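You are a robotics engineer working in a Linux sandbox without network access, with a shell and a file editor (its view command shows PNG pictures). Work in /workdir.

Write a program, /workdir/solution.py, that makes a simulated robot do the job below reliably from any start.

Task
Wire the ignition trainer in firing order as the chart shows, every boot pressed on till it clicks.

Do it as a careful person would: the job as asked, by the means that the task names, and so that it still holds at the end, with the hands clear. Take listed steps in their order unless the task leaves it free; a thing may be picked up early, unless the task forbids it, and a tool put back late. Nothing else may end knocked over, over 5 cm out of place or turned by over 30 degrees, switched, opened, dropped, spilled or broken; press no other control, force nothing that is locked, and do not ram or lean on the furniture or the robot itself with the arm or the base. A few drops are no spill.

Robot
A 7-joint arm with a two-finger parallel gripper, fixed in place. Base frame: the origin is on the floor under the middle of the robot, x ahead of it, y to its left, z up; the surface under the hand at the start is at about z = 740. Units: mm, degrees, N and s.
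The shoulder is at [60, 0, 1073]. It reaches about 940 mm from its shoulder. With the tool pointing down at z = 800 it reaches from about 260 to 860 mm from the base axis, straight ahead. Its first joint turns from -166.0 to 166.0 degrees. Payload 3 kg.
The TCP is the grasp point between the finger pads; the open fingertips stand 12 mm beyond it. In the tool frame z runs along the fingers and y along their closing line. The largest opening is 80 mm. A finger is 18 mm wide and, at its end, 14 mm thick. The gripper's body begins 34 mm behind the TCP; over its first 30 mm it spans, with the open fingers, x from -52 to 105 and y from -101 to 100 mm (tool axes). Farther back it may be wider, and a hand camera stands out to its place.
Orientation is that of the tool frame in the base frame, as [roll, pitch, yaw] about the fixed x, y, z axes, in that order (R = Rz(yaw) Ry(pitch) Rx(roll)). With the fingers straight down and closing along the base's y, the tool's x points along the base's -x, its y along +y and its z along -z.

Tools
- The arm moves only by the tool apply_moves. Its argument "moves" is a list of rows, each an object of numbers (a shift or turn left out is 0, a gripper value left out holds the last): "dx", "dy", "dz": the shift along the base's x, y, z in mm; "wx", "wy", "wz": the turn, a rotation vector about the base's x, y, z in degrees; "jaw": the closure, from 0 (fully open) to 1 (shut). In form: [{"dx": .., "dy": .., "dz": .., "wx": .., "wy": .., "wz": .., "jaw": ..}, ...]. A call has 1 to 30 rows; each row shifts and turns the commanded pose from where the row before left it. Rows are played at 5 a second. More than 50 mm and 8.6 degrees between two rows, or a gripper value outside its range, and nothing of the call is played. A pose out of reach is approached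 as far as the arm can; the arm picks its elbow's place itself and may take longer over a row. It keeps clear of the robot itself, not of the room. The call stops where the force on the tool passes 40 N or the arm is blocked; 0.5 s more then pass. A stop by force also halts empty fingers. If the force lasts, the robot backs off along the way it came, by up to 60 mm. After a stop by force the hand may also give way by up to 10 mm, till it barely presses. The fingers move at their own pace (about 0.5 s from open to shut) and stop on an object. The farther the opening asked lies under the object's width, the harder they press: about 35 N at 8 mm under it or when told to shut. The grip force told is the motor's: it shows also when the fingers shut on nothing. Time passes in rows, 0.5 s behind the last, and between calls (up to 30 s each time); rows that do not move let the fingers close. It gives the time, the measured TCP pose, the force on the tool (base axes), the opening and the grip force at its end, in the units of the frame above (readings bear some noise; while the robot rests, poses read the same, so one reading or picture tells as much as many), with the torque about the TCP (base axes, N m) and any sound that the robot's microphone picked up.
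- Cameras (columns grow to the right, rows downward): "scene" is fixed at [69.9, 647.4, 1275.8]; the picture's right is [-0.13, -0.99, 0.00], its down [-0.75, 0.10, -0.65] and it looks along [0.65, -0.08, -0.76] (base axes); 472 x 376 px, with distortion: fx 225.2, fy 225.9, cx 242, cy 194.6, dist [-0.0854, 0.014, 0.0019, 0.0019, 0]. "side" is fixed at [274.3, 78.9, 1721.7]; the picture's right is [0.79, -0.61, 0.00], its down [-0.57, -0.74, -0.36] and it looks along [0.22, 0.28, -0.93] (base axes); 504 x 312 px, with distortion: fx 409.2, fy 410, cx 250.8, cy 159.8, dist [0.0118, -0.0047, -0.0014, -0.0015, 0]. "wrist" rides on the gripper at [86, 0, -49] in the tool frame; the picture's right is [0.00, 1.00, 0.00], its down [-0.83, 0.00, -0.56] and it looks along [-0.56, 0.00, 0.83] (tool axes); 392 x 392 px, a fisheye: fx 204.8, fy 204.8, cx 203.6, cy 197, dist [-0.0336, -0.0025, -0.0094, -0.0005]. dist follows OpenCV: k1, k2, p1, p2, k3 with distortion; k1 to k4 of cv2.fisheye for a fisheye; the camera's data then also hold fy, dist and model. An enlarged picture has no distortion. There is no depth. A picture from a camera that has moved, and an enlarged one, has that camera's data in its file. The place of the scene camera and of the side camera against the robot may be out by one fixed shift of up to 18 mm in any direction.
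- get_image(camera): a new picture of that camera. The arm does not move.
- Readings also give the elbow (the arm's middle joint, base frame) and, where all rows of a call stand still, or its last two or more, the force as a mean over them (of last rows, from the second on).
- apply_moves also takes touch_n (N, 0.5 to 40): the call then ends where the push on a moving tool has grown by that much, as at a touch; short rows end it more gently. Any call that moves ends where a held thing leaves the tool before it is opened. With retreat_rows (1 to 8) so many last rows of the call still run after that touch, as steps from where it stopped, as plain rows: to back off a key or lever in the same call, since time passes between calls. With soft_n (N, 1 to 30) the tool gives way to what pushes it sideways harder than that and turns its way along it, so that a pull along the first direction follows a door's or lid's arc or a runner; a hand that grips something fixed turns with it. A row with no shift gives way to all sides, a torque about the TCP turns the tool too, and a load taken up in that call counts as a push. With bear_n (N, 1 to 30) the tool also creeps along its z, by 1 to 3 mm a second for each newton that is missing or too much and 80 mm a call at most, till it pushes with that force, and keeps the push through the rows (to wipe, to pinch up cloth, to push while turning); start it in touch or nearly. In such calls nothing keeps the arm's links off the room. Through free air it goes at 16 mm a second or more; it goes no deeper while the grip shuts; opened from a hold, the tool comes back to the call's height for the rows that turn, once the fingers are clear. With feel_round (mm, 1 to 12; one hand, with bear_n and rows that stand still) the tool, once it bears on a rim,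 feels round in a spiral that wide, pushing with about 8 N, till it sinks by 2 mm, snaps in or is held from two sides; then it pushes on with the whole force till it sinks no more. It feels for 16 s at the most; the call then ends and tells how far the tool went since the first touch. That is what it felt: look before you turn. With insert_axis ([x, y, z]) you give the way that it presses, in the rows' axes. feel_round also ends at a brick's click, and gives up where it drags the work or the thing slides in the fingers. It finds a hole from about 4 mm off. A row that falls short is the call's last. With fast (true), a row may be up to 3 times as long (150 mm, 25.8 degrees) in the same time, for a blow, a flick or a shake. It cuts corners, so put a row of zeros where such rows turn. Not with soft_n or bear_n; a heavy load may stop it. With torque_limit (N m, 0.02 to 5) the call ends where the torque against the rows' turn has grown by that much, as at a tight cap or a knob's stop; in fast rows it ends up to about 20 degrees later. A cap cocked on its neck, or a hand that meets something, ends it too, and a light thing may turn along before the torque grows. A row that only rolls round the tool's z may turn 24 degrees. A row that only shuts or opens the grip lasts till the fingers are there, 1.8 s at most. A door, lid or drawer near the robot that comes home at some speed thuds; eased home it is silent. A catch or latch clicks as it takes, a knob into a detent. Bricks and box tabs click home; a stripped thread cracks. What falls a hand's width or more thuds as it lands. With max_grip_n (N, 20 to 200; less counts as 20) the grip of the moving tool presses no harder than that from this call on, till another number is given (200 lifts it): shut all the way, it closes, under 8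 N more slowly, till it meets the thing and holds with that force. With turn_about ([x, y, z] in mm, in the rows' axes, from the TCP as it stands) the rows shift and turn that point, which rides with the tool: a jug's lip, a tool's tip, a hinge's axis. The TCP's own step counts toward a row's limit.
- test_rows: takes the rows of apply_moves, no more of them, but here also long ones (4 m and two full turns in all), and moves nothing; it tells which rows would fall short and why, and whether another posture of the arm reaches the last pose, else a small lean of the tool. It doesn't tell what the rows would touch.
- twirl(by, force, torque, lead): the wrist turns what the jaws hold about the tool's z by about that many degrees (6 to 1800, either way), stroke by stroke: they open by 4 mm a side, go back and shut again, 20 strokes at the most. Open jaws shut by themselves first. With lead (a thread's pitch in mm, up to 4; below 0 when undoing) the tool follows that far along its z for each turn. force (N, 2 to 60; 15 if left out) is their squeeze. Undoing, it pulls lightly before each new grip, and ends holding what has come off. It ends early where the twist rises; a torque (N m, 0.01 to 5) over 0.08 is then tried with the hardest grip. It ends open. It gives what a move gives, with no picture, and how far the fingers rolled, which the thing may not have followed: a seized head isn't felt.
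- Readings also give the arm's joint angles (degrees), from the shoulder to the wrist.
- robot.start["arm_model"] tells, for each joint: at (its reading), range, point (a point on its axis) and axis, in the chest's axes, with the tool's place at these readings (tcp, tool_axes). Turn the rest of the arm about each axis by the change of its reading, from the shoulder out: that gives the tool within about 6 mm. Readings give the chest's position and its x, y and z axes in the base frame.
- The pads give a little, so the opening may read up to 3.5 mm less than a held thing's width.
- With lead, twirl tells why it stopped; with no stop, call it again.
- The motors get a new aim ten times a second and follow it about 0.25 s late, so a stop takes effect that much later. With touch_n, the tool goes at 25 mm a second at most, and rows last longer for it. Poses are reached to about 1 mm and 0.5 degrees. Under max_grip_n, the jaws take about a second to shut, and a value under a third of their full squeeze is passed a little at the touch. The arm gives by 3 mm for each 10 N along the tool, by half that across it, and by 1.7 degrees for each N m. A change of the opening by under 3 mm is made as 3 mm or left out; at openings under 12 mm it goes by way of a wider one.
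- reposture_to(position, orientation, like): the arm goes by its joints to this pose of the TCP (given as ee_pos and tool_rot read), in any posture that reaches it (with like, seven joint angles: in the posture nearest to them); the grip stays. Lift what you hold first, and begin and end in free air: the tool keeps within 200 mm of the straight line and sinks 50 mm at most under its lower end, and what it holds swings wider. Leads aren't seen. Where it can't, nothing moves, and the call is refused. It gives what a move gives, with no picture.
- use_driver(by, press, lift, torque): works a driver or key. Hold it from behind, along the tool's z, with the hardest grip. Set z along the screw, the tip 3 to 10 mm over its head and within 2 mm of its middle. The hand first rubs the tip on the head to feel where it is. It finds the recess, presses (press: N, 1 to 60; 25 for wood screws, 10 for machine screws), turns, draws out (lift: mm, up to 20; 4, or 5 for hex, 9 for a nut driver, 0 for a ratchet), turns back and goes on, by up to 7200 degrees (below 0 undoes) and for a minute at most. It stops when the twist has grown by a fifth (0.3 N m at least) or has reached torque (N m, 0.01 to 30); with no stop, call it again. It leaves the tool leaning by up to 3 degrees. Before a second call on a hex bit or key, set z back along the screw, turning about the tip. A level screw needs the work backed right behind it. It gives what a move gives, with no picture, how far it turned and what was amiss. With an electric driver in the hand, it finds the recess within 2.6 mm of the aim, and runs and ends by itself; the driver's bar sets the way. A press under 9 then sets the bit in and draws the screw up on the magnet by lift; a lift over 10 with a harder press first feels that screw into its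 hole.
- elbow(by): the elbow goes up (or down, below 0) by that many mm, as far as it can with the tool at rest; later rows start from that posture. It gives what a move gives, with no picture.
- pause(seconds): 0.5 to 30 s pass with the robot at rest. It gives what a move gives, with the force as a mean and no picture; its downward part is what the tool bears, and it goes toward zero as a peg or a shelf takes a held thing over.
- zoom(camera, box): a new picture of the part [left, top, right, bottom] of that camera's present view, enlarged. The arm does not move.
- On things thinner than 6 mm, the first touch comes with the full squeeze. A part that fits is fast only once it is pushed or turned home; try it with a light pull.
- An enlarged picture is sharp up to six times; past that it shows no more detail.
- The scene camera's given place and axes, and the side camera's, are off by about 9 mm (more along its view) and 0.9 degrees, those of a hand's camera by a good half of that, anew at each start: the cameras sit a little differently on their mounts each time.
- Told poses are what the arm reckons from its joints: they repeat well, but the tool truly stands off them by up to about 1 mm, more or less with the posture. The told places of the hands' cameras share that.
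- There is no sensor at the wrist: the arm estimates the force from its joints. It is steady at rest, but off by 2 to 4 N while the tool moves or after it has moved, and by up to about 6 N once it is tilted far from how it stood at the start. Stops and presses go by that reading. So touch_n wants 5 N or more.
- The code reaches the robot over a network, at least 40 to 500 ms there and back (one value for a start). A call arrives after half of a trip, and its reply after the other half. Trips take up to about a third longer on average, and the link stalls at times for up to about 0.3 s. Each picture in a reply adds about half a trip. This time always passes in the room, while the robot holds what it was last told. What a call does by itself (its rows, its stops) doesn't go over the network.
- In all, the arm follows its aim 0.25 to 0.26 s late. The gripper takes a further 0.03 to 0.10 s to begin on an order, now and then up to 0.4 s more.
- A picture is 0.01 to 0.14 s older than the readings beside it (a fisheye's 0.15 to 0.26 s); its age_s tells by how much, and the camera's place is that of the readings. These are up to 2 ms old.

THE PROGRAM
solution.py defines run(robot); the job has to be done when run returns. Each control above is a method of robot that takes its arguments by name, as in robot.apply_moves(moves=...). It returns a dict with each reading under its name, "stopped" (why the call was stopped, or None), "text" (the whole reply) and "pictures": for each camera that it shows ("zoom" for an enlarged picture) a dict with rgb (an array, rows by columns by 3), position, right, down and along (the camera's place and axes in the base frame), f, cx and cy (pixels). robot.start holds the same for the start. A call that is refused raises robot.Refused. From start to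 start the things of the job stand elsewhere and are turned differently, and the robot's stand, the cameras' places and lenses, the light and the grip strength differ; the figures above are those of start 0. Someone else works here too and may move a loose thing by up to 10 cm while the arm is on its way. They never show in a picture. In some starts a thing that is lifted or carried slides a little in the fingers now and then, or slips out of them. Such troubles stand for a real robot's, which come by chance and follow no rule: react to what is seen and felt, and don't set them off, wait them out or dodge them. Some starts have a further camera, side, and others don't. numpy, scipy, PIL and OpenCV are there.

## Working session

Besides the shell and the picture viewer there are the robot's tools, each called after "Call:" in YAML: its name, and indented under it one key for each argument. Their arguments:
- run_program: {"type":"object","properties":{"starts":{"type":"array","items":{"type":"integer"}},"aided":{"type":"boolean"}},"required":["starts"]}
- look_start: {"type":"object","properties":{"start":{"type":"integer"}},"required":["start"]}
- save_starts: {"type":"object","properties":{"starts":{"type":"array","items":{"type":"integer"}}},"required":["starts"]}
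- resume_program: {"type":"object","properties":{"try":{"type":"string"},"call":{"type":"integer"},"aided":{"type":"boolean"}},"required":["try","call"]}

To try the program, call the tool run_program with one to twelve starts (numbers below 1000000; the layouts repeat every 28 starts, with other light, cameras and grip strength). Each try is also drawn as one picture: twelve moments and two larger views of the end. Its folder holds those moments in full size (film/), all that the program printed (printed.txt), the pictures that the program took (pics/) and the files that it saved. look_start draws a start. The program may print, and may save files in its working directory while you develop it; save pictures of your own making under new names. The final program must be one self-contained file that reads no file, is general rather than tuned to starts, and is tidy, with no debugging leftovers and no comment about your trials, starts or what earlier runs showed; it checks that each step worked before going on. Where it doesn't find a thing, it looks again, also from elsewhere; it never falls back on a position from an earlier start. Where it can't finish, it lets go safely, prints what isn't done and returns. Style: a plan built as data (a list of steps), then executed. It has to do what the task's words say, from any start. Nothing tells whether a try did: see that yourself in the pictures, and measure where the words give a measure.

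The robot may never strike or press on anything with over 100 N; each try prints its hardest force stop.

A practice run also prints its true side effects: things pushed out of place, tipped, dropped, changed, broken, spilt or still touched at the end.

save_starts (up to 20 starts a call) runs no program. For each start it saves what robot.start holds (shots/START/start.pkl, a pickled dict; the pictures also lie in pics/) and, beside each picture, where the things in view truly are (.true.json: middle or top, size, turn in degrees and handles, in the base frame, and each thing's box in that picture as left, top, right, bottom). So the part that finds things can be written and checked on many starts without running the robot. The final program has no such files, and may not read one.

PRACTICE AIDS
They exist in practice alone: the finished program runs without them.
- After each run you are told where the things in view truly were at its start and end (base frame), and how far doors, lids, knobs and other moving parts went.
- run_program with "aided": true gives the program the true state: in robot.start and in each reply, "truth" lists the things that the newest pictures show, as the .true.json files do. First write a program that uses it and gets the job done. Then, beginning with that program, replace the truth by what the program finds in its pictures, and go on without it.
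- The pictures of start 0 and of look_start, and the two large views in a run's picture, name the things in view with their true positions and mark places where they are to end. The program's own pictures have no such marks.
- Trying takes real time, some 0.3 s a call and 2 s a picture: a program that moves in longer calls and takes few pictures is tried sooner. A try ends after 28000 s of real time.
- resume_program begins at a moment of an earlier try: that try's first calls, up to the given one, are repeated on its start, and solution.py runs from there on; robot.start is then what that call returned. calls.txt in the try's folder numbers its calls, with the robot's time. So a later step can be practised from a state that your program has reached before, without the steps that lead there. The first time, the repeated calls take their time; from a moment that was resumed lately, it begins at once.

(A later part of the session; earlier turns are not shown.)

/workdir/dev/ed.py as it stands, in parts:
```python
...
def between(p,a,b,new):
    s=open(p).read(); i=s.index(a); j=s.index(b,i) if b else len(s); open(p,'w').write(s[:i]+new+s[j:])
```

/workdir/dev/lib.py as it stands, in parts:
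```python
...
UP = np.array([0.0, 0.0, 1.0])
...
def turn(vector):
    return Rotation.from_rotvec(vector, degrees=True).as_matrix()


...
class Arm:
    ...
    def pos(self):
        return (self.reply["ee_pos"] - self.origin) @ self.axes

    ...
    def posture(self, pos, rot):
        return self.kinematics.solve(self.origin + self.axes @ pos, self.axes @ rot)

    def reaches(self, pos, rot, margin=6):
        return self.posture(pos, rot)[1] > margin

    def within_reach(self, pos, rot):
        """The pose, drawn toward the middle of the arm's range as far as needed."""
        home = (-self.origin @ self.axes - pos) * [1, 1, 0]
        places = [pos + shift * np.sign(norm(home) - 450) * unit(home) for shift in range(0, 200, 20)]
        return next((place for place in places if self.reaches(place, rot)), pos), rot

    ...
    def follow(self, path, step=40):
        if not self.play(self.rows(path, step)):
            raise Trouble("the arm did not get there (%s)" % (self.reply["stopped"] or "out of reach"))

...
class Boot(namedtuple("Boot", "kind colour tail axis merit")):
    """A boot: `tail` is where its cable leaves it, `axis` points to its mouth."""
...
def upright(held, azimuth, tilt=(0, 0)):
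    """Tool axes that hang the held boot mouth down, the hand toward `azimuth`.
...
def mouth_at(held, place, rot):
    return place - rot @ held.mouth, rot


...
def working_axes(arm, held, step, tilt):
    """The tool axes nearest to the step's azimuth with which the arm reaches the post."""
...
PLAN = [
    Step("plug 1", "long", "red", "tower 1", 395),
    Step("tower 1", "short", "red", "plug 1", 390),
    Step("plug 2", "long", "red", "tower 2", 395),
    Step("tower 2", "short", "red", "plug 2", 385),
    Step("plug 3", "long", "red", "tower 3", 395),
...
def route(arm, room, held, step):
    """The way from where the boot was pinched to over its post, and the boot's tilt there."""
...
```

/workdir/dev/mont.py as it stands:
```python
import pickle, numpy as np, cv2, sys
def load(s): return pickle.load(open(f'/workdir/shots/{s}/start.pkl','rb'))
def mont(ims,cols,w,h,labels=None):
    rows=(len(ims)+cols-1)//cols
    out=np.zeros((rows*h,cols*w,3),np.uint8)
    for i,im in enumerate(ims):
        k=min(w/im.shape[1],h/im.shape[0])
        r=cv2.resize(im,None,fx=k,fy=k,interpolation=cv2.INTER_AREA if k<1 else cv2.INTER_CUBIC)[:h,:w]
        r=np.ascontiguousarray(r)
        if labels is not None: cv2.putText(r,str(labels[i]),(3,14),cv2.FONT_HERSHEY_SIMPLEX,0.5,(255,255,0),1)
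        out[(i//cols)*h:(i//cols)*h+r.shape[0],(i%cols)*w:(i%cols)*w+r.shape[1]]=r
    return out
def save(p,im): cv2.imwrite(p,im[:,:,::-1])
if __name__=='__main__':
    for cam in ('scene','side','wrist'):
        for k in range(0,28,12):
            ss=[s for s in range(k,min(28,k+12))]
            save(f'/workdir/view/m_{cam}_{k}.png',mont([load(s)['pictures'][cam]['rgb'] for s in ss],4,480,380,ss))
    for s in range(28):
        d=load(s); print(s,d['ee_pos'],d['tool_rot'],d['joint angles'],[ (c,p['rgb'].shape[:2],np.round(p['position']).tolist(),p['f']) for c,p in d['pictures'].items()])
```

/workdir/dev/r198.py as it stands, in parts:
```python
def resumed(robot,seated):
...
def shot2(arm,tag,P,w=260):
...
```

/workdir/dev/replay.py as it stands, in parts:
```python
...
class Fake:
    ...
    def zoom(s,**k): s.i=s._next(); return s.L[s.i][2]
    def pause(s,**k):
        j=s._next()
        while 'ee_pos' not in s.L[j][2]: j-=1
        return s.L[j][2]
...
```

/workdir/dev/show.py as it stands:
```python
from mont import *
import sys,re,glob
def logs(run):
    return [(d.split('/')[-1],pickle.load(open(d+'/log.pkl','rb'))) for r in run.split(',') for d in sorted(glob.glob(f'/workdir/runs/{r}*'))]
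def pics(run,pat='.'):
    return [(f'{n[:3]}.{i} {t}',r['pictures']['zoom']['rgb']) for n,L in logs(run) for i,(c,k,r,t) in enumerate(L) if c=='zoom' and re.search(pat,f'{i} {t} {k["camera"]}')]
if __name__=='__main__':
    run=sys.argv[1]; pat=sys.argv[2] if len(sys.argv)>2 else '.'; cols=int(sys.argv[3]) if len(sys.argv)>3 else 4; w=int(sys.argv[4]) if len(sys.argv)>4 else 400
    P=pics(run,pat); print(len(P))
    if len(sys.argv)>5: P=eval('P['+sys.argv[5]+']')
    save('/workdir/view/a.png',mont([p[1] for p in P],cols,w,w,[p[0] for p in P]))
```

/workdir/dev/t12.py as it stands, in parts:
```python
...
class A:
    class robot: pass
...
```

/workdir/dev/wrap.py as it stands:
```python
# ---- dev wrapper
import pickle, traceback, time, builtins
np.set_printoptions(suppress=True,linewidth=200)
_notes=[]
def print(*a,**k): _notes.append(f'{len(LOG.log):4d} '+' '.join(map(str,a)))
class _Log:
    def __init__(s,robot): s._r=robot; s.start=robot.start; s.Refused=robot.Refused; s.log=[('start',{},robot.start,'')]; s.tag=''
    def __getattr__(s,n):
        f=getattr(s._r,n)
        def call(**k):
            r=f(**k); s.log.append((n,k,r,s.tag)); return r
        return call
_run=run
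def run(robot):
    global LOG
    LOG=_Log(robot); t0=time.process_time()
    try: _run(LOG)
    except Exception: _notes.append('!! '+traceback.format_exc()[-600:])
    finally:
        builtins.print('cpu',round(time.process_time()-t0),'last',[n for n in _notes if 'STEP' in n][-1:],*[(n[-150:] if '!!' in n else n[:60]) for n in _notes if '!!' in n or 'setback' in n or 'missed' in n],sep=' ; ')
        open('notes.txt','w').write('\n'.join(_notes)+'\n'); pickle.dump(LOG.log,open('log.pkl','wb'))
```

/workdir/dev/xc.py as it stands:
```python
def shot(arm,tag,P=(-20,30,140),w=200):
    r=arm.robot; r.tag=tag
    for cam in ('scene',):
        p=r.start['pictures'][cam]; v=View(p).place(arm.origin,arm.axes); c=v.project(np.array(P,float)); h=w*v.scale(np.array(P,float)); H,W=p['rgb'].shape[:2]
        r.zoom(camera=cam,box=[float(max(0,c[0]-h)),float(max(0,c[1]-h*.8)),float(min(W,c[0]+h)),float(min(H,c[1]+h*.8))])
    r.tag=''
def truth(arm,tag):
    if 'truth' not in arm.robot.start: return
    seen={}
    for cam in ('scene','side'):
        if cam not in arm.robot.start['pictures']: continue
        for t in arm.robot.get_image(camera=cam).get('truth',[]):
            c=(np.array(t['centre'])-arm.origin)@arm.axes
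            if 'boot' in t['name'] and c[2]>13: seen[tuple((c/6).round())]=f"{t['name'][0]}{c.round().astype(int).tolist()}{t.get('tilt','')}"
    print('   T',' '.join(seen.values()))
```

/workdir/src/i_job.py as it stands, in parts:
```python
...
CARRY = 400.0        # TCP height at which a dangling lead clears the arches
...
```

```bash
cd /workdir && python dev/show.py 042_start198 'w[2-5]' 4 400; ls runs | tail -30
```

```text
12
038_start57
038_start58
038_start59
038_start61
039_start100003
039_start1004
039_start12345
039_start2022
039_start250019
039_start3456
039_start500032
039_start54321
039_start61
039_start7777
039_start777777
039_start999998
040_start12345
040_start140
040_start169
040_start198
040_start227
040_start250019
040_start312
040_start484
040_start601
040_start714
040_start858
040_start915
041_start198
042_start198
```

View /workdir/view/a.png

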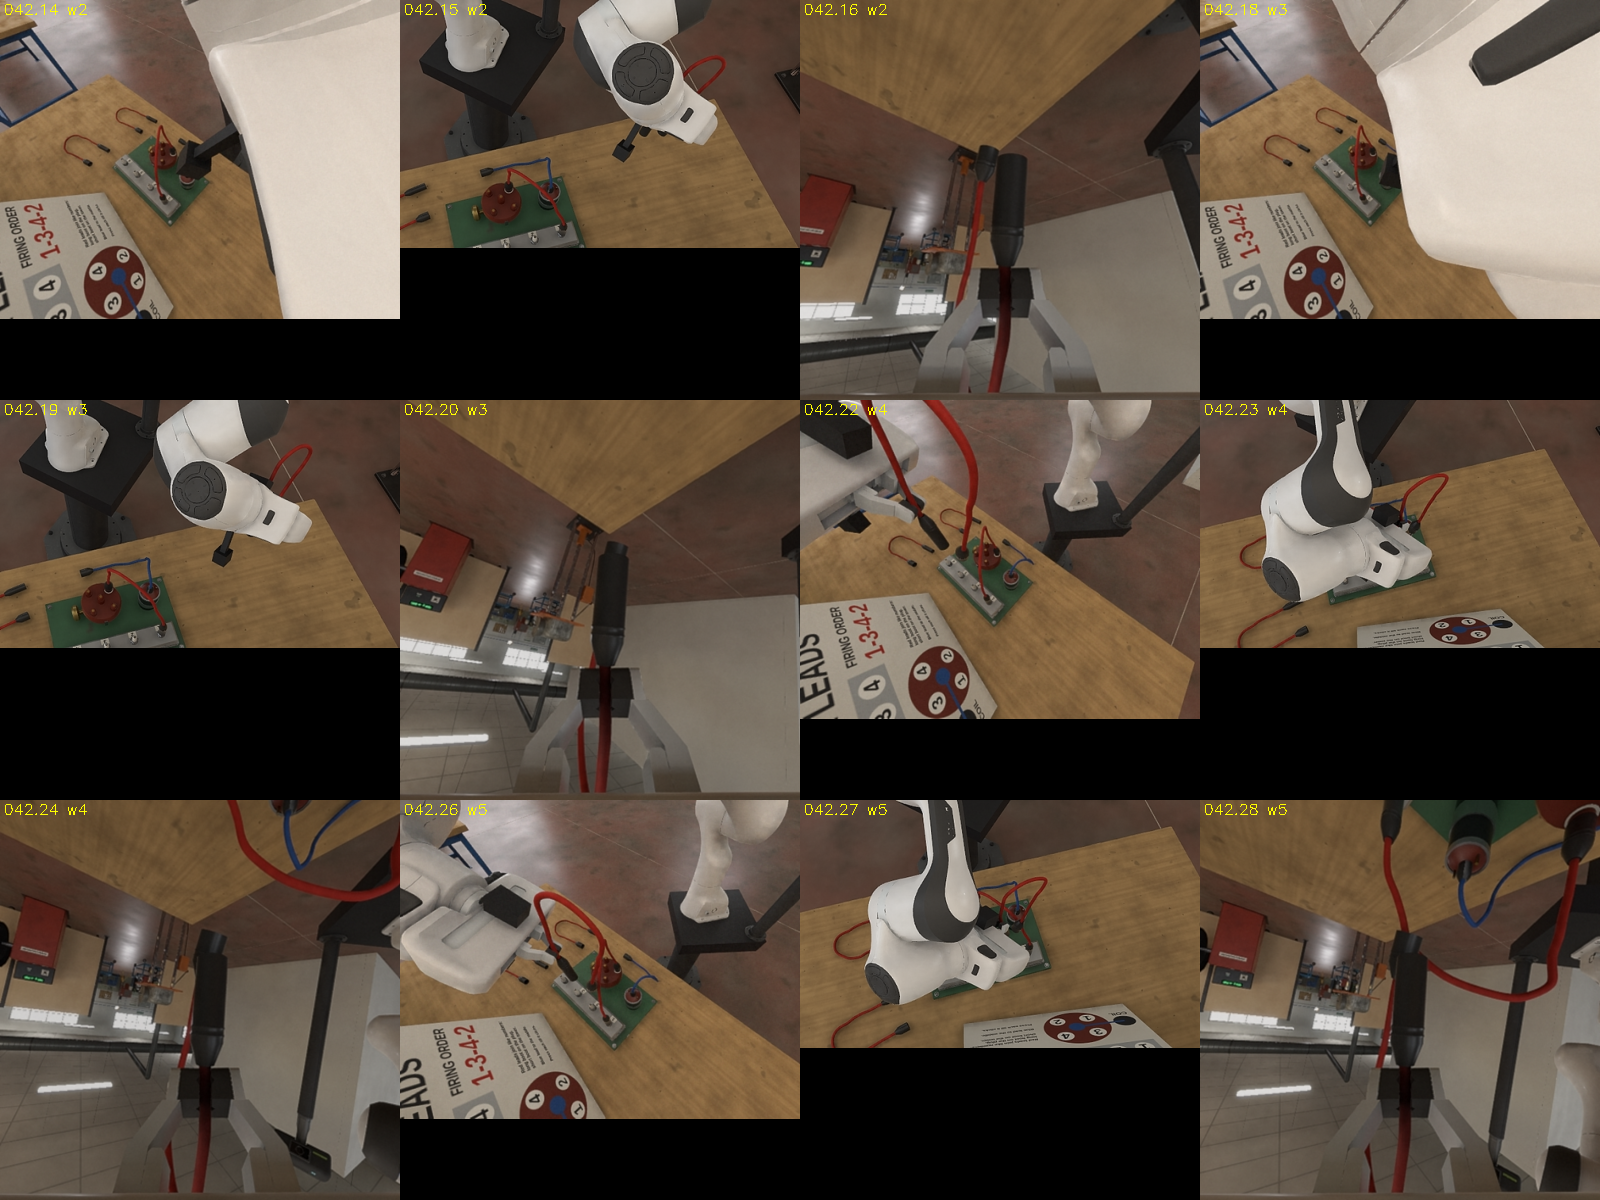

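```bash
cd /workdir && cat > dev/x9.py <<'EOF'
def run(robot):
    arm,room=resumed(robot,2); step=PLAN[2]
    axis=turn([0,45,0])@UP; held=Boot('long','red',16*axis,axis,1)
    way,tilt=route(arm,room,held,step)
    azimuth,rot=working_axes(arm,held,step,tilt)
    for k,pose in enumerate(way[:4]):
        arm.follow([pose],step=20)
    beside=arm.pos
    def w(tag):
        robot.tag=tag; robot.pause(seconds=0.5); robot.zoom(camera='wrist',box=[65.,60.,340.,335.]); robot.tag=''
    w('t14')
    for t in [(20,-4),(26,-4),(32,-4),(11,8)]:
        arm.follow([arm.within_reach(beside,upright(held,azimuth,t))],step=20); w('t%d_%d'%t)
    for k,pose in enumerate(way[4:]):
        arm.follow([pose],step=20)
        shot2(arm,f'w{k}',arm.pos-40*UP)
EOF
dev/build.sh dev/r198.py dev/x9.py; cat dev/build.sh; grep -n "STEP\|arch\|grasp" runs/040_start198/notes.txt | head -20
```

```text
#!/bin/bash
# build.sh [extra.py] : dev build ; build.sh final : clean build
cd /workdir
cat src/[a-z]_*.py > dev/lib.py
if [ "$1" = final ]; then grep -v '# dev$' dev/lib.py > solution.py; else cat dev/lib.py dev/xc.py $@ dev/wrap.py > solution.py; fi
python -c "import ast;ast.parse(open('/workdir/solution.py').read())"
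4:  29 STEP plug 1
12:  43   grasp [-324.  -32.   16.] side [0. 0. 1.] y [-0.05 -1.    0.  ] 16.0 45 24 (11, 14, 42, 14, 161) 17
28:  82 STEP tower 1
30:  99   arch [-78.  64.  58.] 315 0.92 off 4.0 0.64
31:  99   grasp [-46.  37. 153.] side [ 0.95  0.12 -0.29] y [ 0.   -0.92 -0.39] 104.0 45 24 (9, 26, 44, 29, 74) 100
45: 137 STEP plug 2
51: 151   grasp [-300.  114.   16.] side [0. 0. 1.] y [ 0.18 -0.98  0.  ] 16.0 45 24 (11, 14, 37, 12, 107) 16
67: 190 STEP tower 2
69: 207   arch [-101.  131.   85.] 184 0.88 off 7.0 0.61
70: 207   grasp [-104.  132.  106.] side [0.33 0.89 0.31] y [ 0.9  -0.39  0.17] 20.0 38 24 (9, -2, 89, 64, 81) 66
83: 236 STEP plug 3
90: 250   grasp [ 264. -107.   16.] side [0. 0. 1.] y [-0.18  0.98  0.  ] 16.0 45 24 (11, 14, 17, -6, 117) 29
108: 291 STEP tower 3
109: 307   arch [43. 55.  4.] 318 0.73 off 27.0 0.24
116: 326 STEP plug 3
127: 353   grasp [299. 141.  16.] side [0. 0. 1.] y [0.39 0.92 0.  ] 20.0 45 40 (11, 32, 4, -8, 89) 66
161: 431 STEP plug 3
173: 459   grasp [301. 144.  16.] side [0. 0. 1.] y [0.44 0.9  0.  ] 16.0 45 34 (11, 28, 69, 38, 42) 36
193: 503 STEP tower 3
194: 519   arch [ 20. 152.  94.] 71 0.91 off 6.0 0.74
```

Call:
resume_program:
  try: "040_start198"
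  call: 158

```text
start 198: the program ran to its end; ended at 274 s after 30 calls; force stops 0; side effects: ht lead3 long is still touched; ht lead3 is still touched; picture: runs/043_start198/film.png
truly, at the start (base frame, mm): plug lead middle [203.0, 648.0, 745.0]; long boot middle [246.0, 539.0, 749.0], turned 45.0 degrees; short boot middle [302.0, 602.0, 751.0], turned -172.0 degrees; plug lead middle [650.0, 104.0, 745.0]; long boot middle [536.0, 132.0, 749.0], turned -147.0 degrees; short boot middle [591.0, 196.0, 751.0], turned 62.0 degrees; plug lead middle [306.0, 732.0, 745.0]; long boot middle [371.0, 634.0, 749.0], turned 57.0 degrees; short boot middle [413.0, 707.0, 751.0], turned -160.0 degrees; plug lead middle [848.0, 261.0, 745.0]; long boot middle [733.0, 282.0, 749.0], turned -144.0 degrees; short boot middle [783.0, 349.0, 751.0], turned 65.0 degrees; coil lead middle [331.0, 388.0, 805.0]; short boot middle [391.0, 272.0, 751.0], turned 48.0 degrees
truly, at the end (base frame, mm): plug lead middle [449.0, 438.0, 939.0]; long boot middle [457.0, 534.0, 839.0], turned 175.0 degrees; short boot middle [429.0, 367.0, 842.0], turned -172.0 degrees; plug lead middle [650.0, 104.0, 745.0]; long boot middle [536.0, 132.0, 749.0], turned -147.0 degrees; short boot middle [591.0, 196.0, 751.0], turned 62.0 degrees; plug lead middle [462.0, 482.0, 1107.0]; long boot middle [505.0, 478.0, 1017.0], turned 63.0 degrees; short boot middle [458.0, 491.0, 994.0], turned 65.0 degrees; plug lead middle [848.0, 261.0, 745.0]; long boot middle [733.0, 282.0, 749.0], turned -144.0 degrees; short boot middle [783.0, 349.0, 751.0], turned 65.0 degrees; coil lead middle [331.0, 388.0, 805.0]; short boot middle [391.0, 272.0, 751.0], turned 48.0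 degrees; chart middle [642.0, 703.0, 873.0], turned -53.0 degrees
cpu ; 0 ; last ; []
```

```bash
cd /workdir && python dev/show.py 043_start198 '' 4 400
```

```text
11
```

View /workdir/view/a.png

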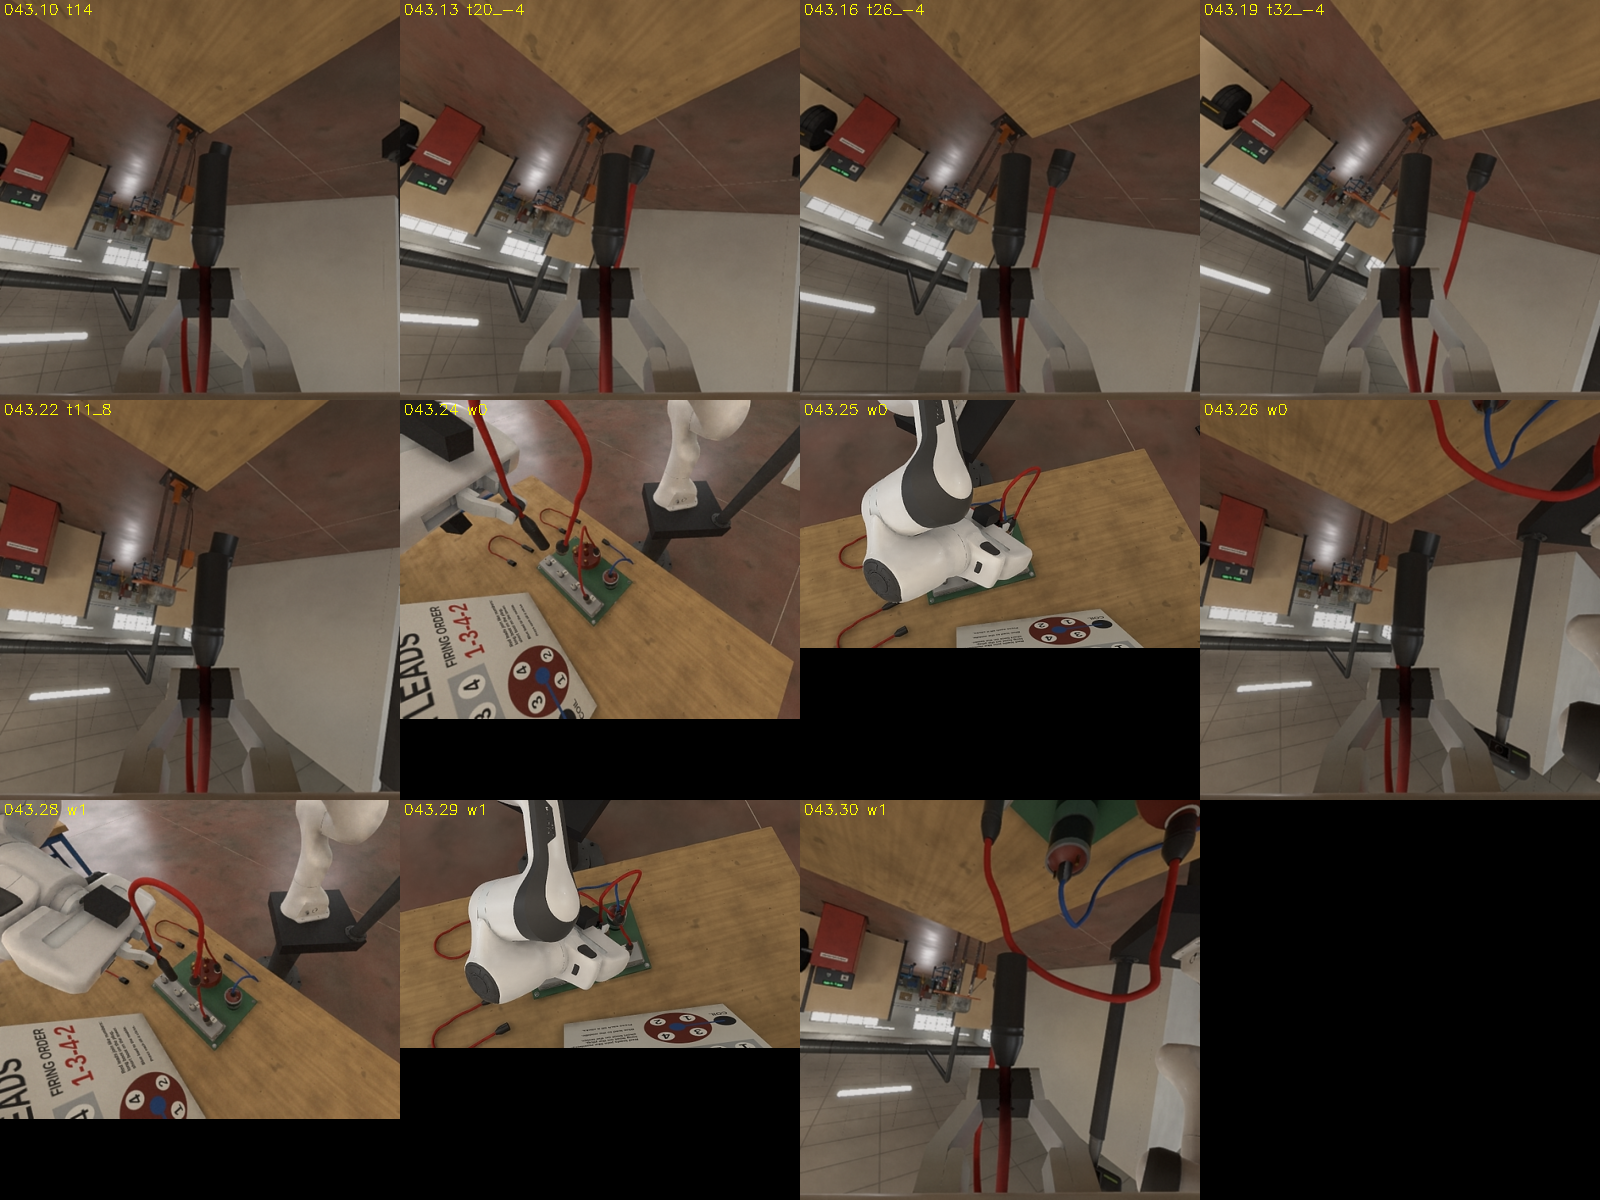

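```bash
cd /workdir && cat > dev/x9.py <<'EOF'
def run(robot):
    arm,room=resumed(robot,2); step=PLAN[2]
    axis=turn([0,45,0])@UP; held=Boot('long','red',16*axis,axis,1)
    way,tilt=route(arm,room,held,step)
    azimuth,rot=working_axes(arm,held,step,tilt)
    for k,pose in enumerate(way[:4]):
        arm.follow([pose],step=20)
    beside=arm.pos
    def w(tag):
        robot.tag=tag; robot.pause(seconds=0.5); robot.zoom(camera='wrist',box=[65.,60.,340.,335.]); robot.tag=''
    for t in [(45,0),(11,8),(60,0),(11,8),(75,0),(11,8)]:
        r=upright(held,azimuth,t); print(t,arm.posture(beside,r))
        arm.follow([arm.within_reach(beside,r)],step=20); w('t%d_%d'%t)
    for k,pose in enumerate(way[4:]):
        arm.follow([pose],step=20)
        shot2(arm,f'w{k}',arm.pos-40*UP)
EOF
dev/build.sh dev/r198.py dev/x9.py
```

```text
(no output)
```

Call:
resume_program:
  try: "040_start198"
  call: 158

```text
start 198: the program ran to its end; ended at 285 s after 34 calls; force stops 0; side effects: ht lead3 long is still touched; ht lead3 is still touched; picture: runs/044_start198/film.png
truly, at the start (base frame, mm): plug lead middle [203.0, 648.0, 745.0]; long boot middle [246.0, 539.0, 749.0], turned 45.0 degrees; short boot middle [302.0, 602.0, 751.0], turned -172.0 degrees; plug lead middle [650.0, 104.0, 745.0]; long boot middle [536.0, 132.0, 749.0], turned -147.0 degrees; short boot middle [591.0, 196.0, 751.0], turned 62.0 degrees; plug lead middle [306.0, 732.0, 745.0]; long boot middle [371.0, 634.0, 749.0], turned 57.0 degrees; short boot middle [413.0, 707.0, 751.0], turned -160.0 degrees; plug lead middle [848.0, 261.0, 745.0]; long boot middle [733.0, 282.0, 749.0], turned -144.0 degrees; short boot middle [783.0, 349.0, 751.0], turned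 65.0 degrees; coil lead middle [331.0, 388.0, 805.0]; short boot middle [391.0, 272.0, 751.0], turned 48.0 degrees
truly, at the end (base frame, mm): plug lead middle [448.0, 439.0, 940.0]; long boot middle [457.0, 534.0, 839.0], turned 175.0 degrees; short boot middle [429.0, 367.0, 842.0], turned -172.0 degrees; plug lead middle [650.0, 104.0, 745.0]; long boot middle [536.0, 132.0, 749.0], turned -147.0 degrees; short boot middle [591.0, 196.0, 751.0], turned 62.0 degrees; plug lead middle [486.0, 407.0, 1078.0]; long boot middle [508.0, 479.0, 1017.0], turned 165.0 degrees; short boot middle [489.0, 413.0, 951.0], turned 161.0 degrees; plug lead middle [848.0, 261.0, 745.0]; long boot middle [733.0, 282.0, 749.0], turned -144.0 degrees; short boot middle [783.0, 349.0, 751.0], turned 65.0 degrees; coil lead middle [331.0, 388.0, 805.0]; short boot middle [391.0, 272.0, 751.0], turned 48.0 degrees; chart middle [642.0, 703.0, 873.0], turned -53.0 degrees
cpu ; 0 ; last ; []
```

```bash
cd /workdir && cat runs/044_start198/notes.txt; python dev/show.py 044_start198 '' 4 400
```

```text
   5   azimuth 395
   5   azimuth 395
   9 (45, 0) (array([  55.44352783,    6.21761095,    2.17156832,  111.75711347,   67.2078106 ,   66.02368909, -164.35072737]), np.float64(44.64927263432412))
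  12 (11, 8) (array([  54.0686267 ,   18.56451801,    1.94042067,   91.30127583,   50.68595482,   89.77198799, -128.26997193]), np.float64(61.30127583106008))
  15 (60, 0) (array([  54.75491736,    4.81116247,    2.38962165,  116.63344811,   80.21390421,   64.34137045, -183.69751471]), np.float64(25.302485285082497))
  18 (11, 8) (array([  54.0686267 ,   18.56451801,    1.94042067,   91.30127583,   50.68595482,   89.77198799, -128.26997193]), np.float64(61.30127583106008))
  21 (75, 0) (array([  53.53690686,    5.06953753,    2.59484585,  119.9395854 ,   92.54845709,   67.40101942, -202.94159125]), np.float64(6.0584087450025095))
  24 (11, 8) (array([  54.0686267 ,   18.56451801,    1.94042067,   91.30127583,   50.68595482,   89.77198799, -128.26997193]), np.float64(61.30127583106008))
12
```

View /workdir/view/a.png

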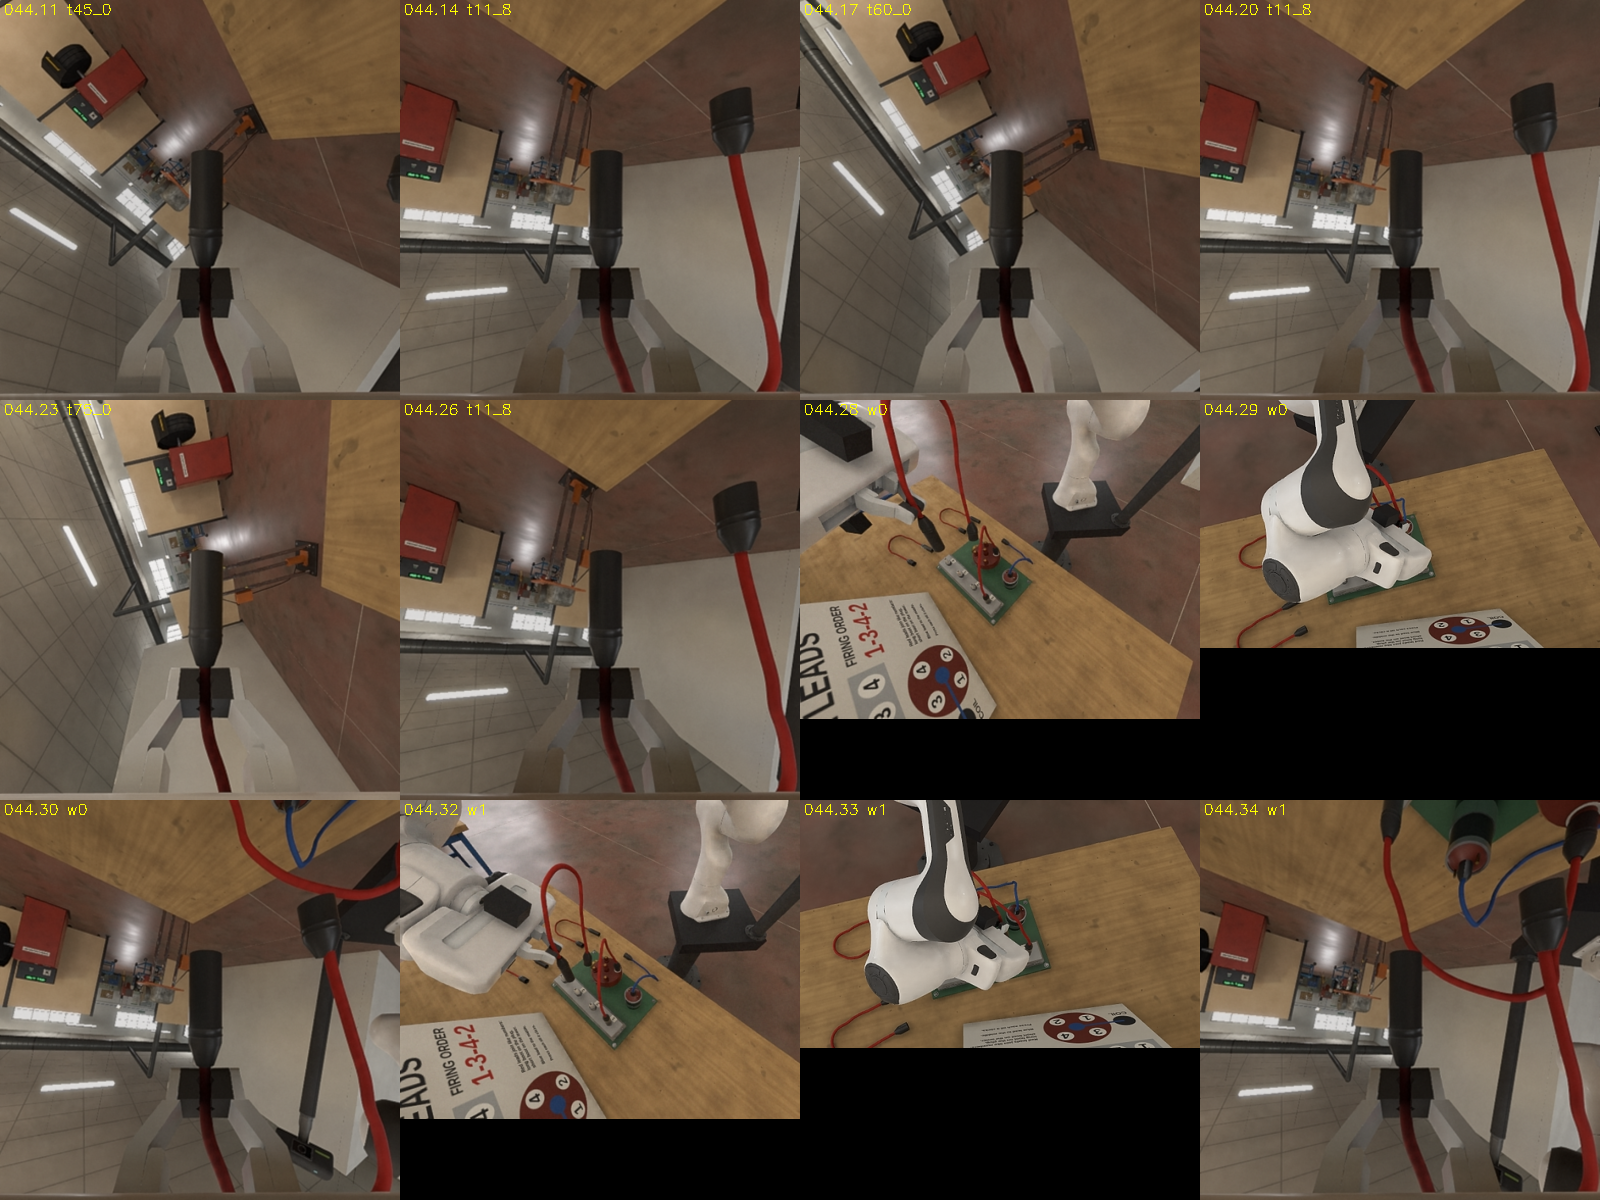

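```bash
cd /workdir && PYTHONPATH=dev:$PYTHONPATH python - <<'EOF'
from ed import *
p='src/i_job.py'
between(p,"    inward, beside = np.r_","def put_back",'''    inward, beside = np.r_[arm.pos[0], max(arm.pos[1], -60), 320], np.r_[arm.pos[0], 20, CARRY]
    sways = [arm.within_reach(beside, upright(held, azimuth, (lean, 0))) for lean in range(55, 14, -5)]
    way = [(arm.pos + 100 * UP, arm.rot), (inward, arm.rot), (beside, upright(held, azimuth, (4, -12))),
           next((pose for pose in sways if arm.reaches(*pose, margin=10)), sways[-1]),
           (beside, rot), (np.r_[top[:2], CARRY], rot)]
    print("  sway", [arm.reaches(*pose, margin=10) for pose in sways].count(True))  # dev
    return [arm.within_reach(*pose) for pose in way] + [mouth_at(held, over, rot)], tilt


''')
EOF
cat dev/ed.py; sed -n '/^def route/,/^def connect/p' src/i_job.py; cat dev/t35.py; python dev/t35.py 039 040 2>&1 | tail -70
```

```text
def sub(p,a,b):
    s=open(p).read(); assert s.count(a)==1,(p,a,s.count(a)); open(p,'w').write(s.replace(a,b))
def between(p,a,b,new):
    s=open(p).read(); i=s.index(a); j=s.index(b,i) if b else len(s); open(p,'w').write(s[:i]+new+s[j:])
def route(arm, room, held, step):
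    """The way from where the boot was pinched to over its post, and the boot's tilt there."""
    top, boot = POSTS[step.post], in_world(arm, held)
    over = top + OVER[held.kind] * UP
    if step.partner in room.seated or step.colour == "blue":
        azimuth, rot = working_axes(arm, held, step, (0, 0))
        if boot.mouth[1] < -70:
            way = [(np.r_[arm.pos[0], -125, 110], arm.rot), (np.array([80, -100, 200.0]), tool_axes(360))]
        else:
            way = [(arm.pos + max(0, top[2] + 25 - boot.mouth[2]) * UP, arm.rot)]
        return way + [mouth_at(held, over + 65 * heading(azimuth) * (step.colour == "blue"), rot)], (0, 0)
    # The dangling end has to come down between the plugs and the cap; leads from the left curl away from there.
    tilt = (11, 8) if arm.pos[0] < 0 else (12, 4)
    azimuth, rot = working_axes(arm, held, step, tilt)
    inward, beside = np.r_[arm.pos[0], max(arm.pos[1], -60), 320], np.r_[arm.pos[0], 20, CARRY]
    sways = [arm.within_reach(beside, upright(held, azimuth, (lean, 0))) for lean in range(55, 14, -5)]
    way = [(arm.pos + 100 * UP, arm.rot), (inward, arm.rot), (beside, upright(held, azimuth, (4, -12))),
           next((pose for pose in sways if arm.reaches(*pose, margin=10)), sways[-1]),
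           (beside, rot), (np.r_[top[:2], CARRY], rot)]
    print("  sway", [arm.reaches(*pose, margin=10) for pose in sways].count(True))  # dev
    return [arm.within_reach(*pose) for pose in way] + [mouth_at(held, over, rot)], tilt


def put_back(arm, passed):
    """Carry the held boot back through the poses that it passed, to where it was pinched."""
    (pos, rot), *way = passed
    above = np.r_[arm.pos[:2], max(arm.pos[2], passed[-1][0][2])]
    arm.follow([(above, arm.rot)] + way[::-1] + [(pos + 30 * UP, rot)], step=15)
    arm.feel(pos + 5 * UP, rot)


def connect(arm, room, step, setbacks):
import glob,re,sys,numpy as np
rows=[]
for f in sorted(sum([glob.glob(f'/workdir/runs/{r}_*/notes.txt') for r in sys.argv[1].split(',')],[])):
    step=None; held=None; seq=[]
    def flush():
        global seq
        if seq:
            d=np.array([s[:4] for s in seq]); rows.append((f.split('/')[-2],step,held,d,seq[-1][4]))
        seq=[]
    for l in open(f):
        m=re.match(r'\s*\d+\s{5}(-?[\d.]+) \[\s*([^\]]*)\] ([\d.]+) ?(.*)',l)
        if m: seq.append((float(m[1]),*map(float,m[2].split()),'snap' in m[4])); continue
        flush()
        if 'STEP' in l: step=l.split('STEP')[1].strip()
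        m=re.match(r'\s*\d+\s+held \[([^\]]*)\] \[([^\]]*)\] \S+ \[[^\]]*\] (\d+)',l)
        if m: held=(np.array(m[1].split(),float),np.array(m[2].split(),float),int(m[3]))
print(len(rows))
for kind in ('plug','tower'):
    R=[r for r in rows if kind in r[1]]
    print(kind,len(R),'missed',sum(not r[4] for r in R))
    out=[]
    for n,s,(t,a,ang),d,ok in R:
        out.append((d[-1,0],f'{n} {s:12s} reach {t@a:.0f} norm {np.linalg.norm(t):.0f} ang {ang:2d} depth {d[-1,0]:.0f} F {d[:,3].max():.0f} last {d[-3:,3].round().tolist()} lat {np.hypot(*d[-1,1:3]):.0f} {ok}'))
    print(np.percentile([o[0] for o in out],[0,10,50,90,100]),np.percentile([r[3][:,3].max() for r in R],[0,10,50,90,100]))
    for o in sorted(out)[::-1][:14]: print(o[1])
print()
for kind,D in (('plug',25.5),('tower',12)):
    R=[r for r in rows if kind in r[1]]
    X=np.array([[t@a, t[0]*a[2]-t[2]*a[0], np.degrees(np.arctan2(a[0],a[2])), ang, d[:,3].max(), d[-1,0]-D] for n,s,(t,a,ang),d,ok in R])
    print(kind,'reach off slant ang F excess'); print(np.percentile(X,[0,10,50,90,100],axis=0).round(1))
    print(np.linalg.lstsq(np.c_[X[:,:5],np.ones(len(X))],X[:,5],rcond=None)[0].round(2))
    for x in X[np.argsort(-(X[:,5]-0.2*X[:,4]))[:8]]: print(x.round(1))
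103
plug 46 missed 0
[24.2  25.15 26.9  28.2  29.4 ] [15.   16.75 18.65 21.1  26.6 ]
039_start61 plug 1       reach 16 norm 19 ang 14 depth 29 F 24 last [17.0, 21.0, 24.0] lat 3 True
039_start777777 plug 3       reach 22 norm 23 ang 11 depth 29 F 20 last [18.0, 20.0, 19.0] lat 2 True
039_start250019 plug 4       reach 18 norm 18 ang 14 depth 29 F 22 last [19.0, 19.0, 22.0] lat 2 True
039_start7777 plug 4       reach 17 norm 19 ang 12 depth 29 F 17 last [14.0, 17.0, 17.0] lat 5 True
039_start54321 plug 1       reach 17 norm 19 ang 15 depth 28 F 15 last [13.0, 15.0, 15.0] lat 1 True
039_start1004 plug 4       reach 16 norm 18 ang 13 depth 28 F 18 last [18.0, 18.0, 18.0] lat 3 True
039_start250019 plug 3       reach 17 norm 19 ang 13 depth 28 F 20 last [16.0, 20.0, 18.0] lat 2 True
039_start777777 plug 4       reach 17 norm 20 ang 13 depth 28 F 27 last [20.0, 24.0, 27.0] lat 3 True
039_start54321 plug 4       reach 18 norm 18 ang 14 depth 28 F 18 last [14.0, 18.0, 16.0] lat 1 True
039_start61 plug 4       reach 18 norm 19 ang 13 depth 28 F 18 last [14.0, 18.0, 16.0] lat 1 True
039_start54321 plug 3       reach 16 norm 18 ang 12 depth 28 F 17 last [12.0, 17.0, 16.0] lat 1 True
039_start500032 plug 4       reach 22 norm 22 ang 14 depth 28 F 18 last [15.0, 18.0, 16.0] lat 1 True
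039_start2022 plug 3       reach 17 norm 18 ang 13 depth 28 F 19 last [17.0, 19.0, 17.0] lat 2 True
039_start500032 plug 3       reach 17 norm 17 ang 13 depth 27 F 19 last [16.0, 19.0, 16.0] lat 4 True
tower 57 missed 1
[12.5  13.22 14.6  16.6  17.8 ] [ 7.1  10.68 16.7  21.32 36.7 ]
039_start2022 tower 4      reach 23 norm 23 ang  3 depth 18 F 20 last [16.0, 20.0, 20.0] lat 3 True
039_start250019 tower 3      reach 19 norm 22 ang  1 depth 17 F 37 last [29.0, 32.0, 37.0] lat 4 False
039_start1004 middle tower reach 20 norm 21 ang  2 depth 17 F 21 last [16.0, 18.0, 21.0] lat 4 True
039_start61 middle tower reach 20 norm 22 ang  2 depth 17 F 17 last [14.0, 16.0, 17.0] lat 1 True
039_start1004 tower 3      reach 21 norm 22 ang  4 depth 17 F 17 last [14.0, 16.0, 17.0] lat 4 True
039_start54321 tower 3      reach 23 norm 23 ang  1 depth 17 F 19 last [15.0, 18.0, 19.0] lat 1 True
039_start2022 tower 3      reach 21 norm 21 ang  2 depth 17 F 23 last [21.0, 22.0, 23.0] lat 1 True
039_start61 tower 4      reach 16 norm 18 ang  2 depth 16 F 19 last [17.0, 18.0, 19.0] lat 3 True
039_start1004 tower 2      reach 18 norm 19 ang  6 depth 16 F 16 last [10.0, 12.0, 16.0] lat 1 True
039_start1004 tower 1      reach 16 norm 19 ang 11 depth 16 F 15 last [12.0, 12.0, 15.0] lat 2 True
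039_start999998 middle tower reach 19 norm 22 ang  3 depth 16 F 19 last [16.0, 19.0, 14.0] lat 3 True
039_start500032 tower 1      reach 17 norm 17 ang  5 depth 16 F 15 last [13.0, 13.0, 15.0] lat 3 True
039_start250019 middle tower reach 20 norm 23 ang  3 depth 16 F 19 last [14.0, 19.0, 14.0] lat 2 True
039_start999998 tower 3      reach 16 norm 18 ang  1 depth 15 F 17 last [14.0, 16.0, 17.0] lat 3 True

plug reach off slant ang F excess
[[ 12.9 -11.2  40.5  11.   15.   -1.3]
 [ 14.1 -10.3  43.2  13.   16.8  -0.3]
 [ 16.1  -8.4  52.3  14.   18.6   1.4]
 [ 18.2  -4.1  55.2  15.   21.1   2.7]
 [ 22.3   1.8  60.6  17.   26.6   3.9]]
[ 0.35 -0.29 -0.11  0.18  0.12 -5.95]
[16.7 -7.8 53.6 15.  15.4  2.8]
[17.4 -8.7 46.6 12.  17.1  3.1]
[22.3 -7.4 53.1 11.  19.7  3.3]
[ 15.7 -10.9  54.7  14.   23.9   3.9]
[17.8 -4.6 43.  14.  21.7  3.3]
[16.4 -7.4 45.4 13.  18.3  2.6]
[17.8 -4.8 43.4 14.  17.5  2.2]
[16.3 -8.4 45.4 12.  17.3  2.1]
tower reach off slant ang F excess
[[  8.3 -13.7  32.7   0.    7.1   0.5]
 [ 14.7 -10.3  39.1   1.   10.7   1.2]
 [ 16.3  -6.1  52.4   3.   16.7   2.6]
 [ 20.   -1.   57.6   8.   21.3   4.6]
 [ 22.9   8.6  61.1  11.   36.7   5.8]]
[ 0.32 -0.11 -0.05  0.13  0.06 -2.17]
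[22.5 -3.  39.7  3.  20.1  5.8]
[20.1 -9.7 56.5  2.  16.7  5. ]
[21.4 -5.4 37.7  4.  17.4  4.7]
[19.5 -8.2 53.1  2.  20.7  5.3]
[22.9 -5.6 43.4  1.  18.7  4.6]
[17.5 -7.1 56.8  6.  15.5  3.9]
[17.  -2.2 53.9  3.  10.5  2.8]
[17.  -4.  52.3  5.  14.6  3.6]
```

```bash
cd /workdir && python dev/t35.py 036,037,038,039,040 2>&1 | head -34; grep -n -B22 -A22 "missed" runs/040_start250019/notes.txt | cut -c1-150 | head -90
```

```text
458
plug 205 missed 3
[22.6  25.14 26.9  28.66 38.2 ] [15.   17.   19.4  23.26 32.2 ]
040_start250019 plug 2       reach 17 norm 20 ang 15 depth 38 F 24 last [22.0, 20.0, 20.0] lat 8 False
038_start61 plug 2       reach 20 norm 23 ang 16 depth 37 F 15 last [15.0, 14.0, 13.0] lat 5 False
040_start198 plug 3       reach 22 norm 23 ang  6 depth 37 F 29 last [29.0, 28.0, 27.0] lat 11 False
040_start12345 plug 3       reach 20 norm 22 ang 12 depth 33 F 30 last [25.0, 27.0, 30.0] lat 5 True
037_start36 plug 4       reach 22 norm 23 ang 14 depth 31 F 25 last [20.0, 25.0, 25.0] lat 2 True
036_start21 plug 3       reach 21 norm 22 ang 12 depth 31 F 30 last [28.0, 30.0, 30.0] lat 2 True
038_start61 plug 2       reach 22 norm 23 ang  6 depth 31 F 20 last [17.0, 20.0, 20.0] lat 2 True
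036_start12 plug 2       reach 16 norm 18 ang 14 depth 30 F 28 last [26.0, 27.0, 28.0] lat 3 True
036_start12 plug 4       reach 18 norm 20 ang 12 depth 30 F 25 last [22.0, 24.0, 25.0] lat 3 True
038_start61 plug 3       reach 18 norm 20 ang 12 depth 30 F 26 last [26.0, 24.0, 25.0] lat 1 True
036_start17 plug 4       reach 18 norm 20 ang 13 depth 30 F 31 last [27.0, 30.0, 31.0] lat 4 True
039_start61 plug 1       reach 16 norm 19 ang 14 depth 29 F 24 last [17.0, 21.0, 24.0] lat 3 True
040_start198 plug 3       reach 18 norm 19 ang  8 depth 29 F 21 last [20.0, 21.0, 21.0] lat 4 True
037_start47 plug 4       reach 18 norm 20 ang 12 depth 29 F 28 last [28.0, 27.0, 27.0] lat 1 True
tower 253 missed 5
[ 7.   12.84 14.5  16.28 24.6 ] [ 7.1  11.3  16.5  22.48 38.5 ]
036_start12 tower 2      reach 18 norm 18 ang  2 depth 25 F 19 last [16.0, 18.0, 19.0] lat 3 False
040_start227 tower 4      reach 15 norm 18 ang  4 depth 23 F 30 last [3.0, 3.0, 5.0] lat 1 False
037_start48 tower 3      reach 21 norm 24 ang  1 depth 21 F 38 last [35.0, 36.0, 38.0] lat 2 True
037_start42 tower 3      reach 20 norm 22 ang  2 depth 20 F 34 last [32.0, 34.0, 34.0] lat 1 True
039_start2022 tower 4      reach 23 norm 23 ang  3 depth 18 F 20 last [16.0, 20.0, 20.0] lat 3 True
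037_start43 tower 3      reach 21 norm 23 ang  2 depth 18 F 24 last [17.0, 20.0, 24.0] lat 4 True
038_start54 tower 3      reach 23 norm 24 ang  2 depth 18 F 22 last [17.0, 20.0, 22.0] lat 1 True
039_start250019 tower 3      reach 19 norm 22 ang  1 depth 17 F 37 last [29.0, 32.0, 37.0] lat 4 False
039_start1004 middle tower reach 20 norm 21 ang  2 depth 17 F 21 last [16.0, 18.0, 21.0] lat 4 True
039_start61 middle tower reach 20 norm 22 ang  2 depth 17 F 17 last [14.0, 16.0, 17.0] lat 1 True
038_start59 middle tower reach 23 norm 26 ang  3 depth 17 F 16 last [14.0, 15.0, 16.0] lat 1 True
040_start12345 middle tower reach 19 norm 20 ang  2 depth 17 F 18 last [14.0, 16.0, 18.0] lat 3 True
039_start1004 tower 3      reach 21 norm 22 ang  4 depth 17 F 17 last [14.0, 16.0, 17.0] lat 4 True
037_start41 tower 3      reach 20 norm 22 ang  0 depth 17 F 20 last [16.0, 17.0, 20.0] lat 4 True

54- 157   close [-276.    69.4    9.7] [ 0.75  0.66 -0.02] [0.19, 0.54]
55- 159   pinched 5.8 [-1.3 -0.3 -0.1] [0.9 1.7 1.1]
56- 160   azimuth 395
57- 168   held [ 8.5 -0.2 18.6] [ 0.83 -0.01  0.55] 0.62 [-52.  119.2 242.5] 12
58- 168   azimuth 395
59- 171   held [ 8.7 -0.  18.1] [ 0.82 -0.04  0.57] 0.66 [-57.2 115.7 115.5] 15
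60- 174   held [ 8.4 -0.  18.2] [ 0.83 -0.04  0.56] 0.66 [-54.9 114.7 103.3] 15
61- 176     11.2 [0.7 1.  1. ] 5.5 
62- 177     12.6 [0.7 1.2 3.7] 5.5 
63- 178     15.6 [0.5 2.3 5.4] 5.5 
64- 179     18.3 [0.1 1.2 6.2] 5.5 
65- 180     19.5 [-0.   0.8  8.7] 5.5 
66- 181     21.2 [ 0.4  0.4 12.2] 5.5 
67- 182     23.1 [ 0.3  0.2 16. ] 5.5 
68- 183     25.1 [ 0.9  0.6 19. ] 5.5 
69- 184     26.6 [-0.1  0.9 22.6] 5.5 
70- 185     27.6 [ 1.   1.1 23.9] 5.5 
71- 186     29.0 [ 2.4  0.8 24.4] 5.5 
72- 187     30.7 [ 3.8  1.2 23.3] 5.5 
73- 188     33.2 [ 5.7  1.9 22. ] 5.5 
74- 189     34.9 [ 6.7  2.6 20.4] 5.5 
75- 190     38.2 [ 7.4  3.4 19.7] 5.5 
76: 191   missed
77- 194   held [-9.1 -1.5 20.7] [0.93 0.19 0.32] 0.39 [-54.1 114.5  73. ] 6
78- 201   held [ 9.7 -0.2  1.9] [0.9  0.21 0.38] 0.42 [-55.1 113.8  72.4] 4
79- 202     12.2 [-0.   0.2  1.1] 5.8 
80- 203     13.8 [-0.2  0.2  4.7] 5.8 
81- 204     16.6 [-0.3 -0.   7.6] 5.8 
82- 205     18.3 [ 0.2 -0.9  8.8] 5.8 
83- 206     19.6 [-0.4 -0.7 13.5] 5.8 
84- 207     20.3 [-0.1 -0.8 19.9] 5.8 
85- 208     24.0 [-0.1 -1.1 19. ] 5.8 snap
86- 216 STEP tower 2
87- 218   reposture [  63.   14.  -32.  100.   15.   78. -143.] [  34.   12.    0.  100.    8.   77. -139.]
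88- 233   arch [-54.  53.  42.] 242 0.85 off 5.0 0.63
89- 233   grasp [-96.   1. 110.] side [ 0.86 -0.3   0.41] y [-0.11 -0.89 -0.43] 96.0 45 29 (4, 3, 0, -16, 140) 145
90- 238   pinched 5.8 [ 0.6 -1.3 -0.3] [-1.3  0.1  2.6]
91- 239   azimuth 385
92- 243   held [ 52.9 -20.3  80.4] [ 0.56 -0.32  0.76] 0.35 [-10.4  -7.7 129.8] 20
93- 243   azimuth 385
94- 246   held [ 31.8 -46.4 124.9] [ 0.46 -0.41  0.79] 0.43 [-24.2 -24.8  87. ] 8
95- 249   held [  5.6 -69.1 152.8] [ 0.35 -0.4   0.85] 0.42 [-23.1 -25.9  91.6] 14
96- 250 trouble: the arm did not get there (stopped in row 6: the force on the tool passed its limit at 48 N (the readings are from after the stop); t
97- 253 setback: the arm did not get there (stopped in row 6: the force on the tool passed its limit at 48 N (the readings are from after the stop); t
98- 257   reposture [ -4. -26.  56. 132.  18.  63.  66.] [ 57. -14.  -0. 133.  -6.  60.  85.]
```

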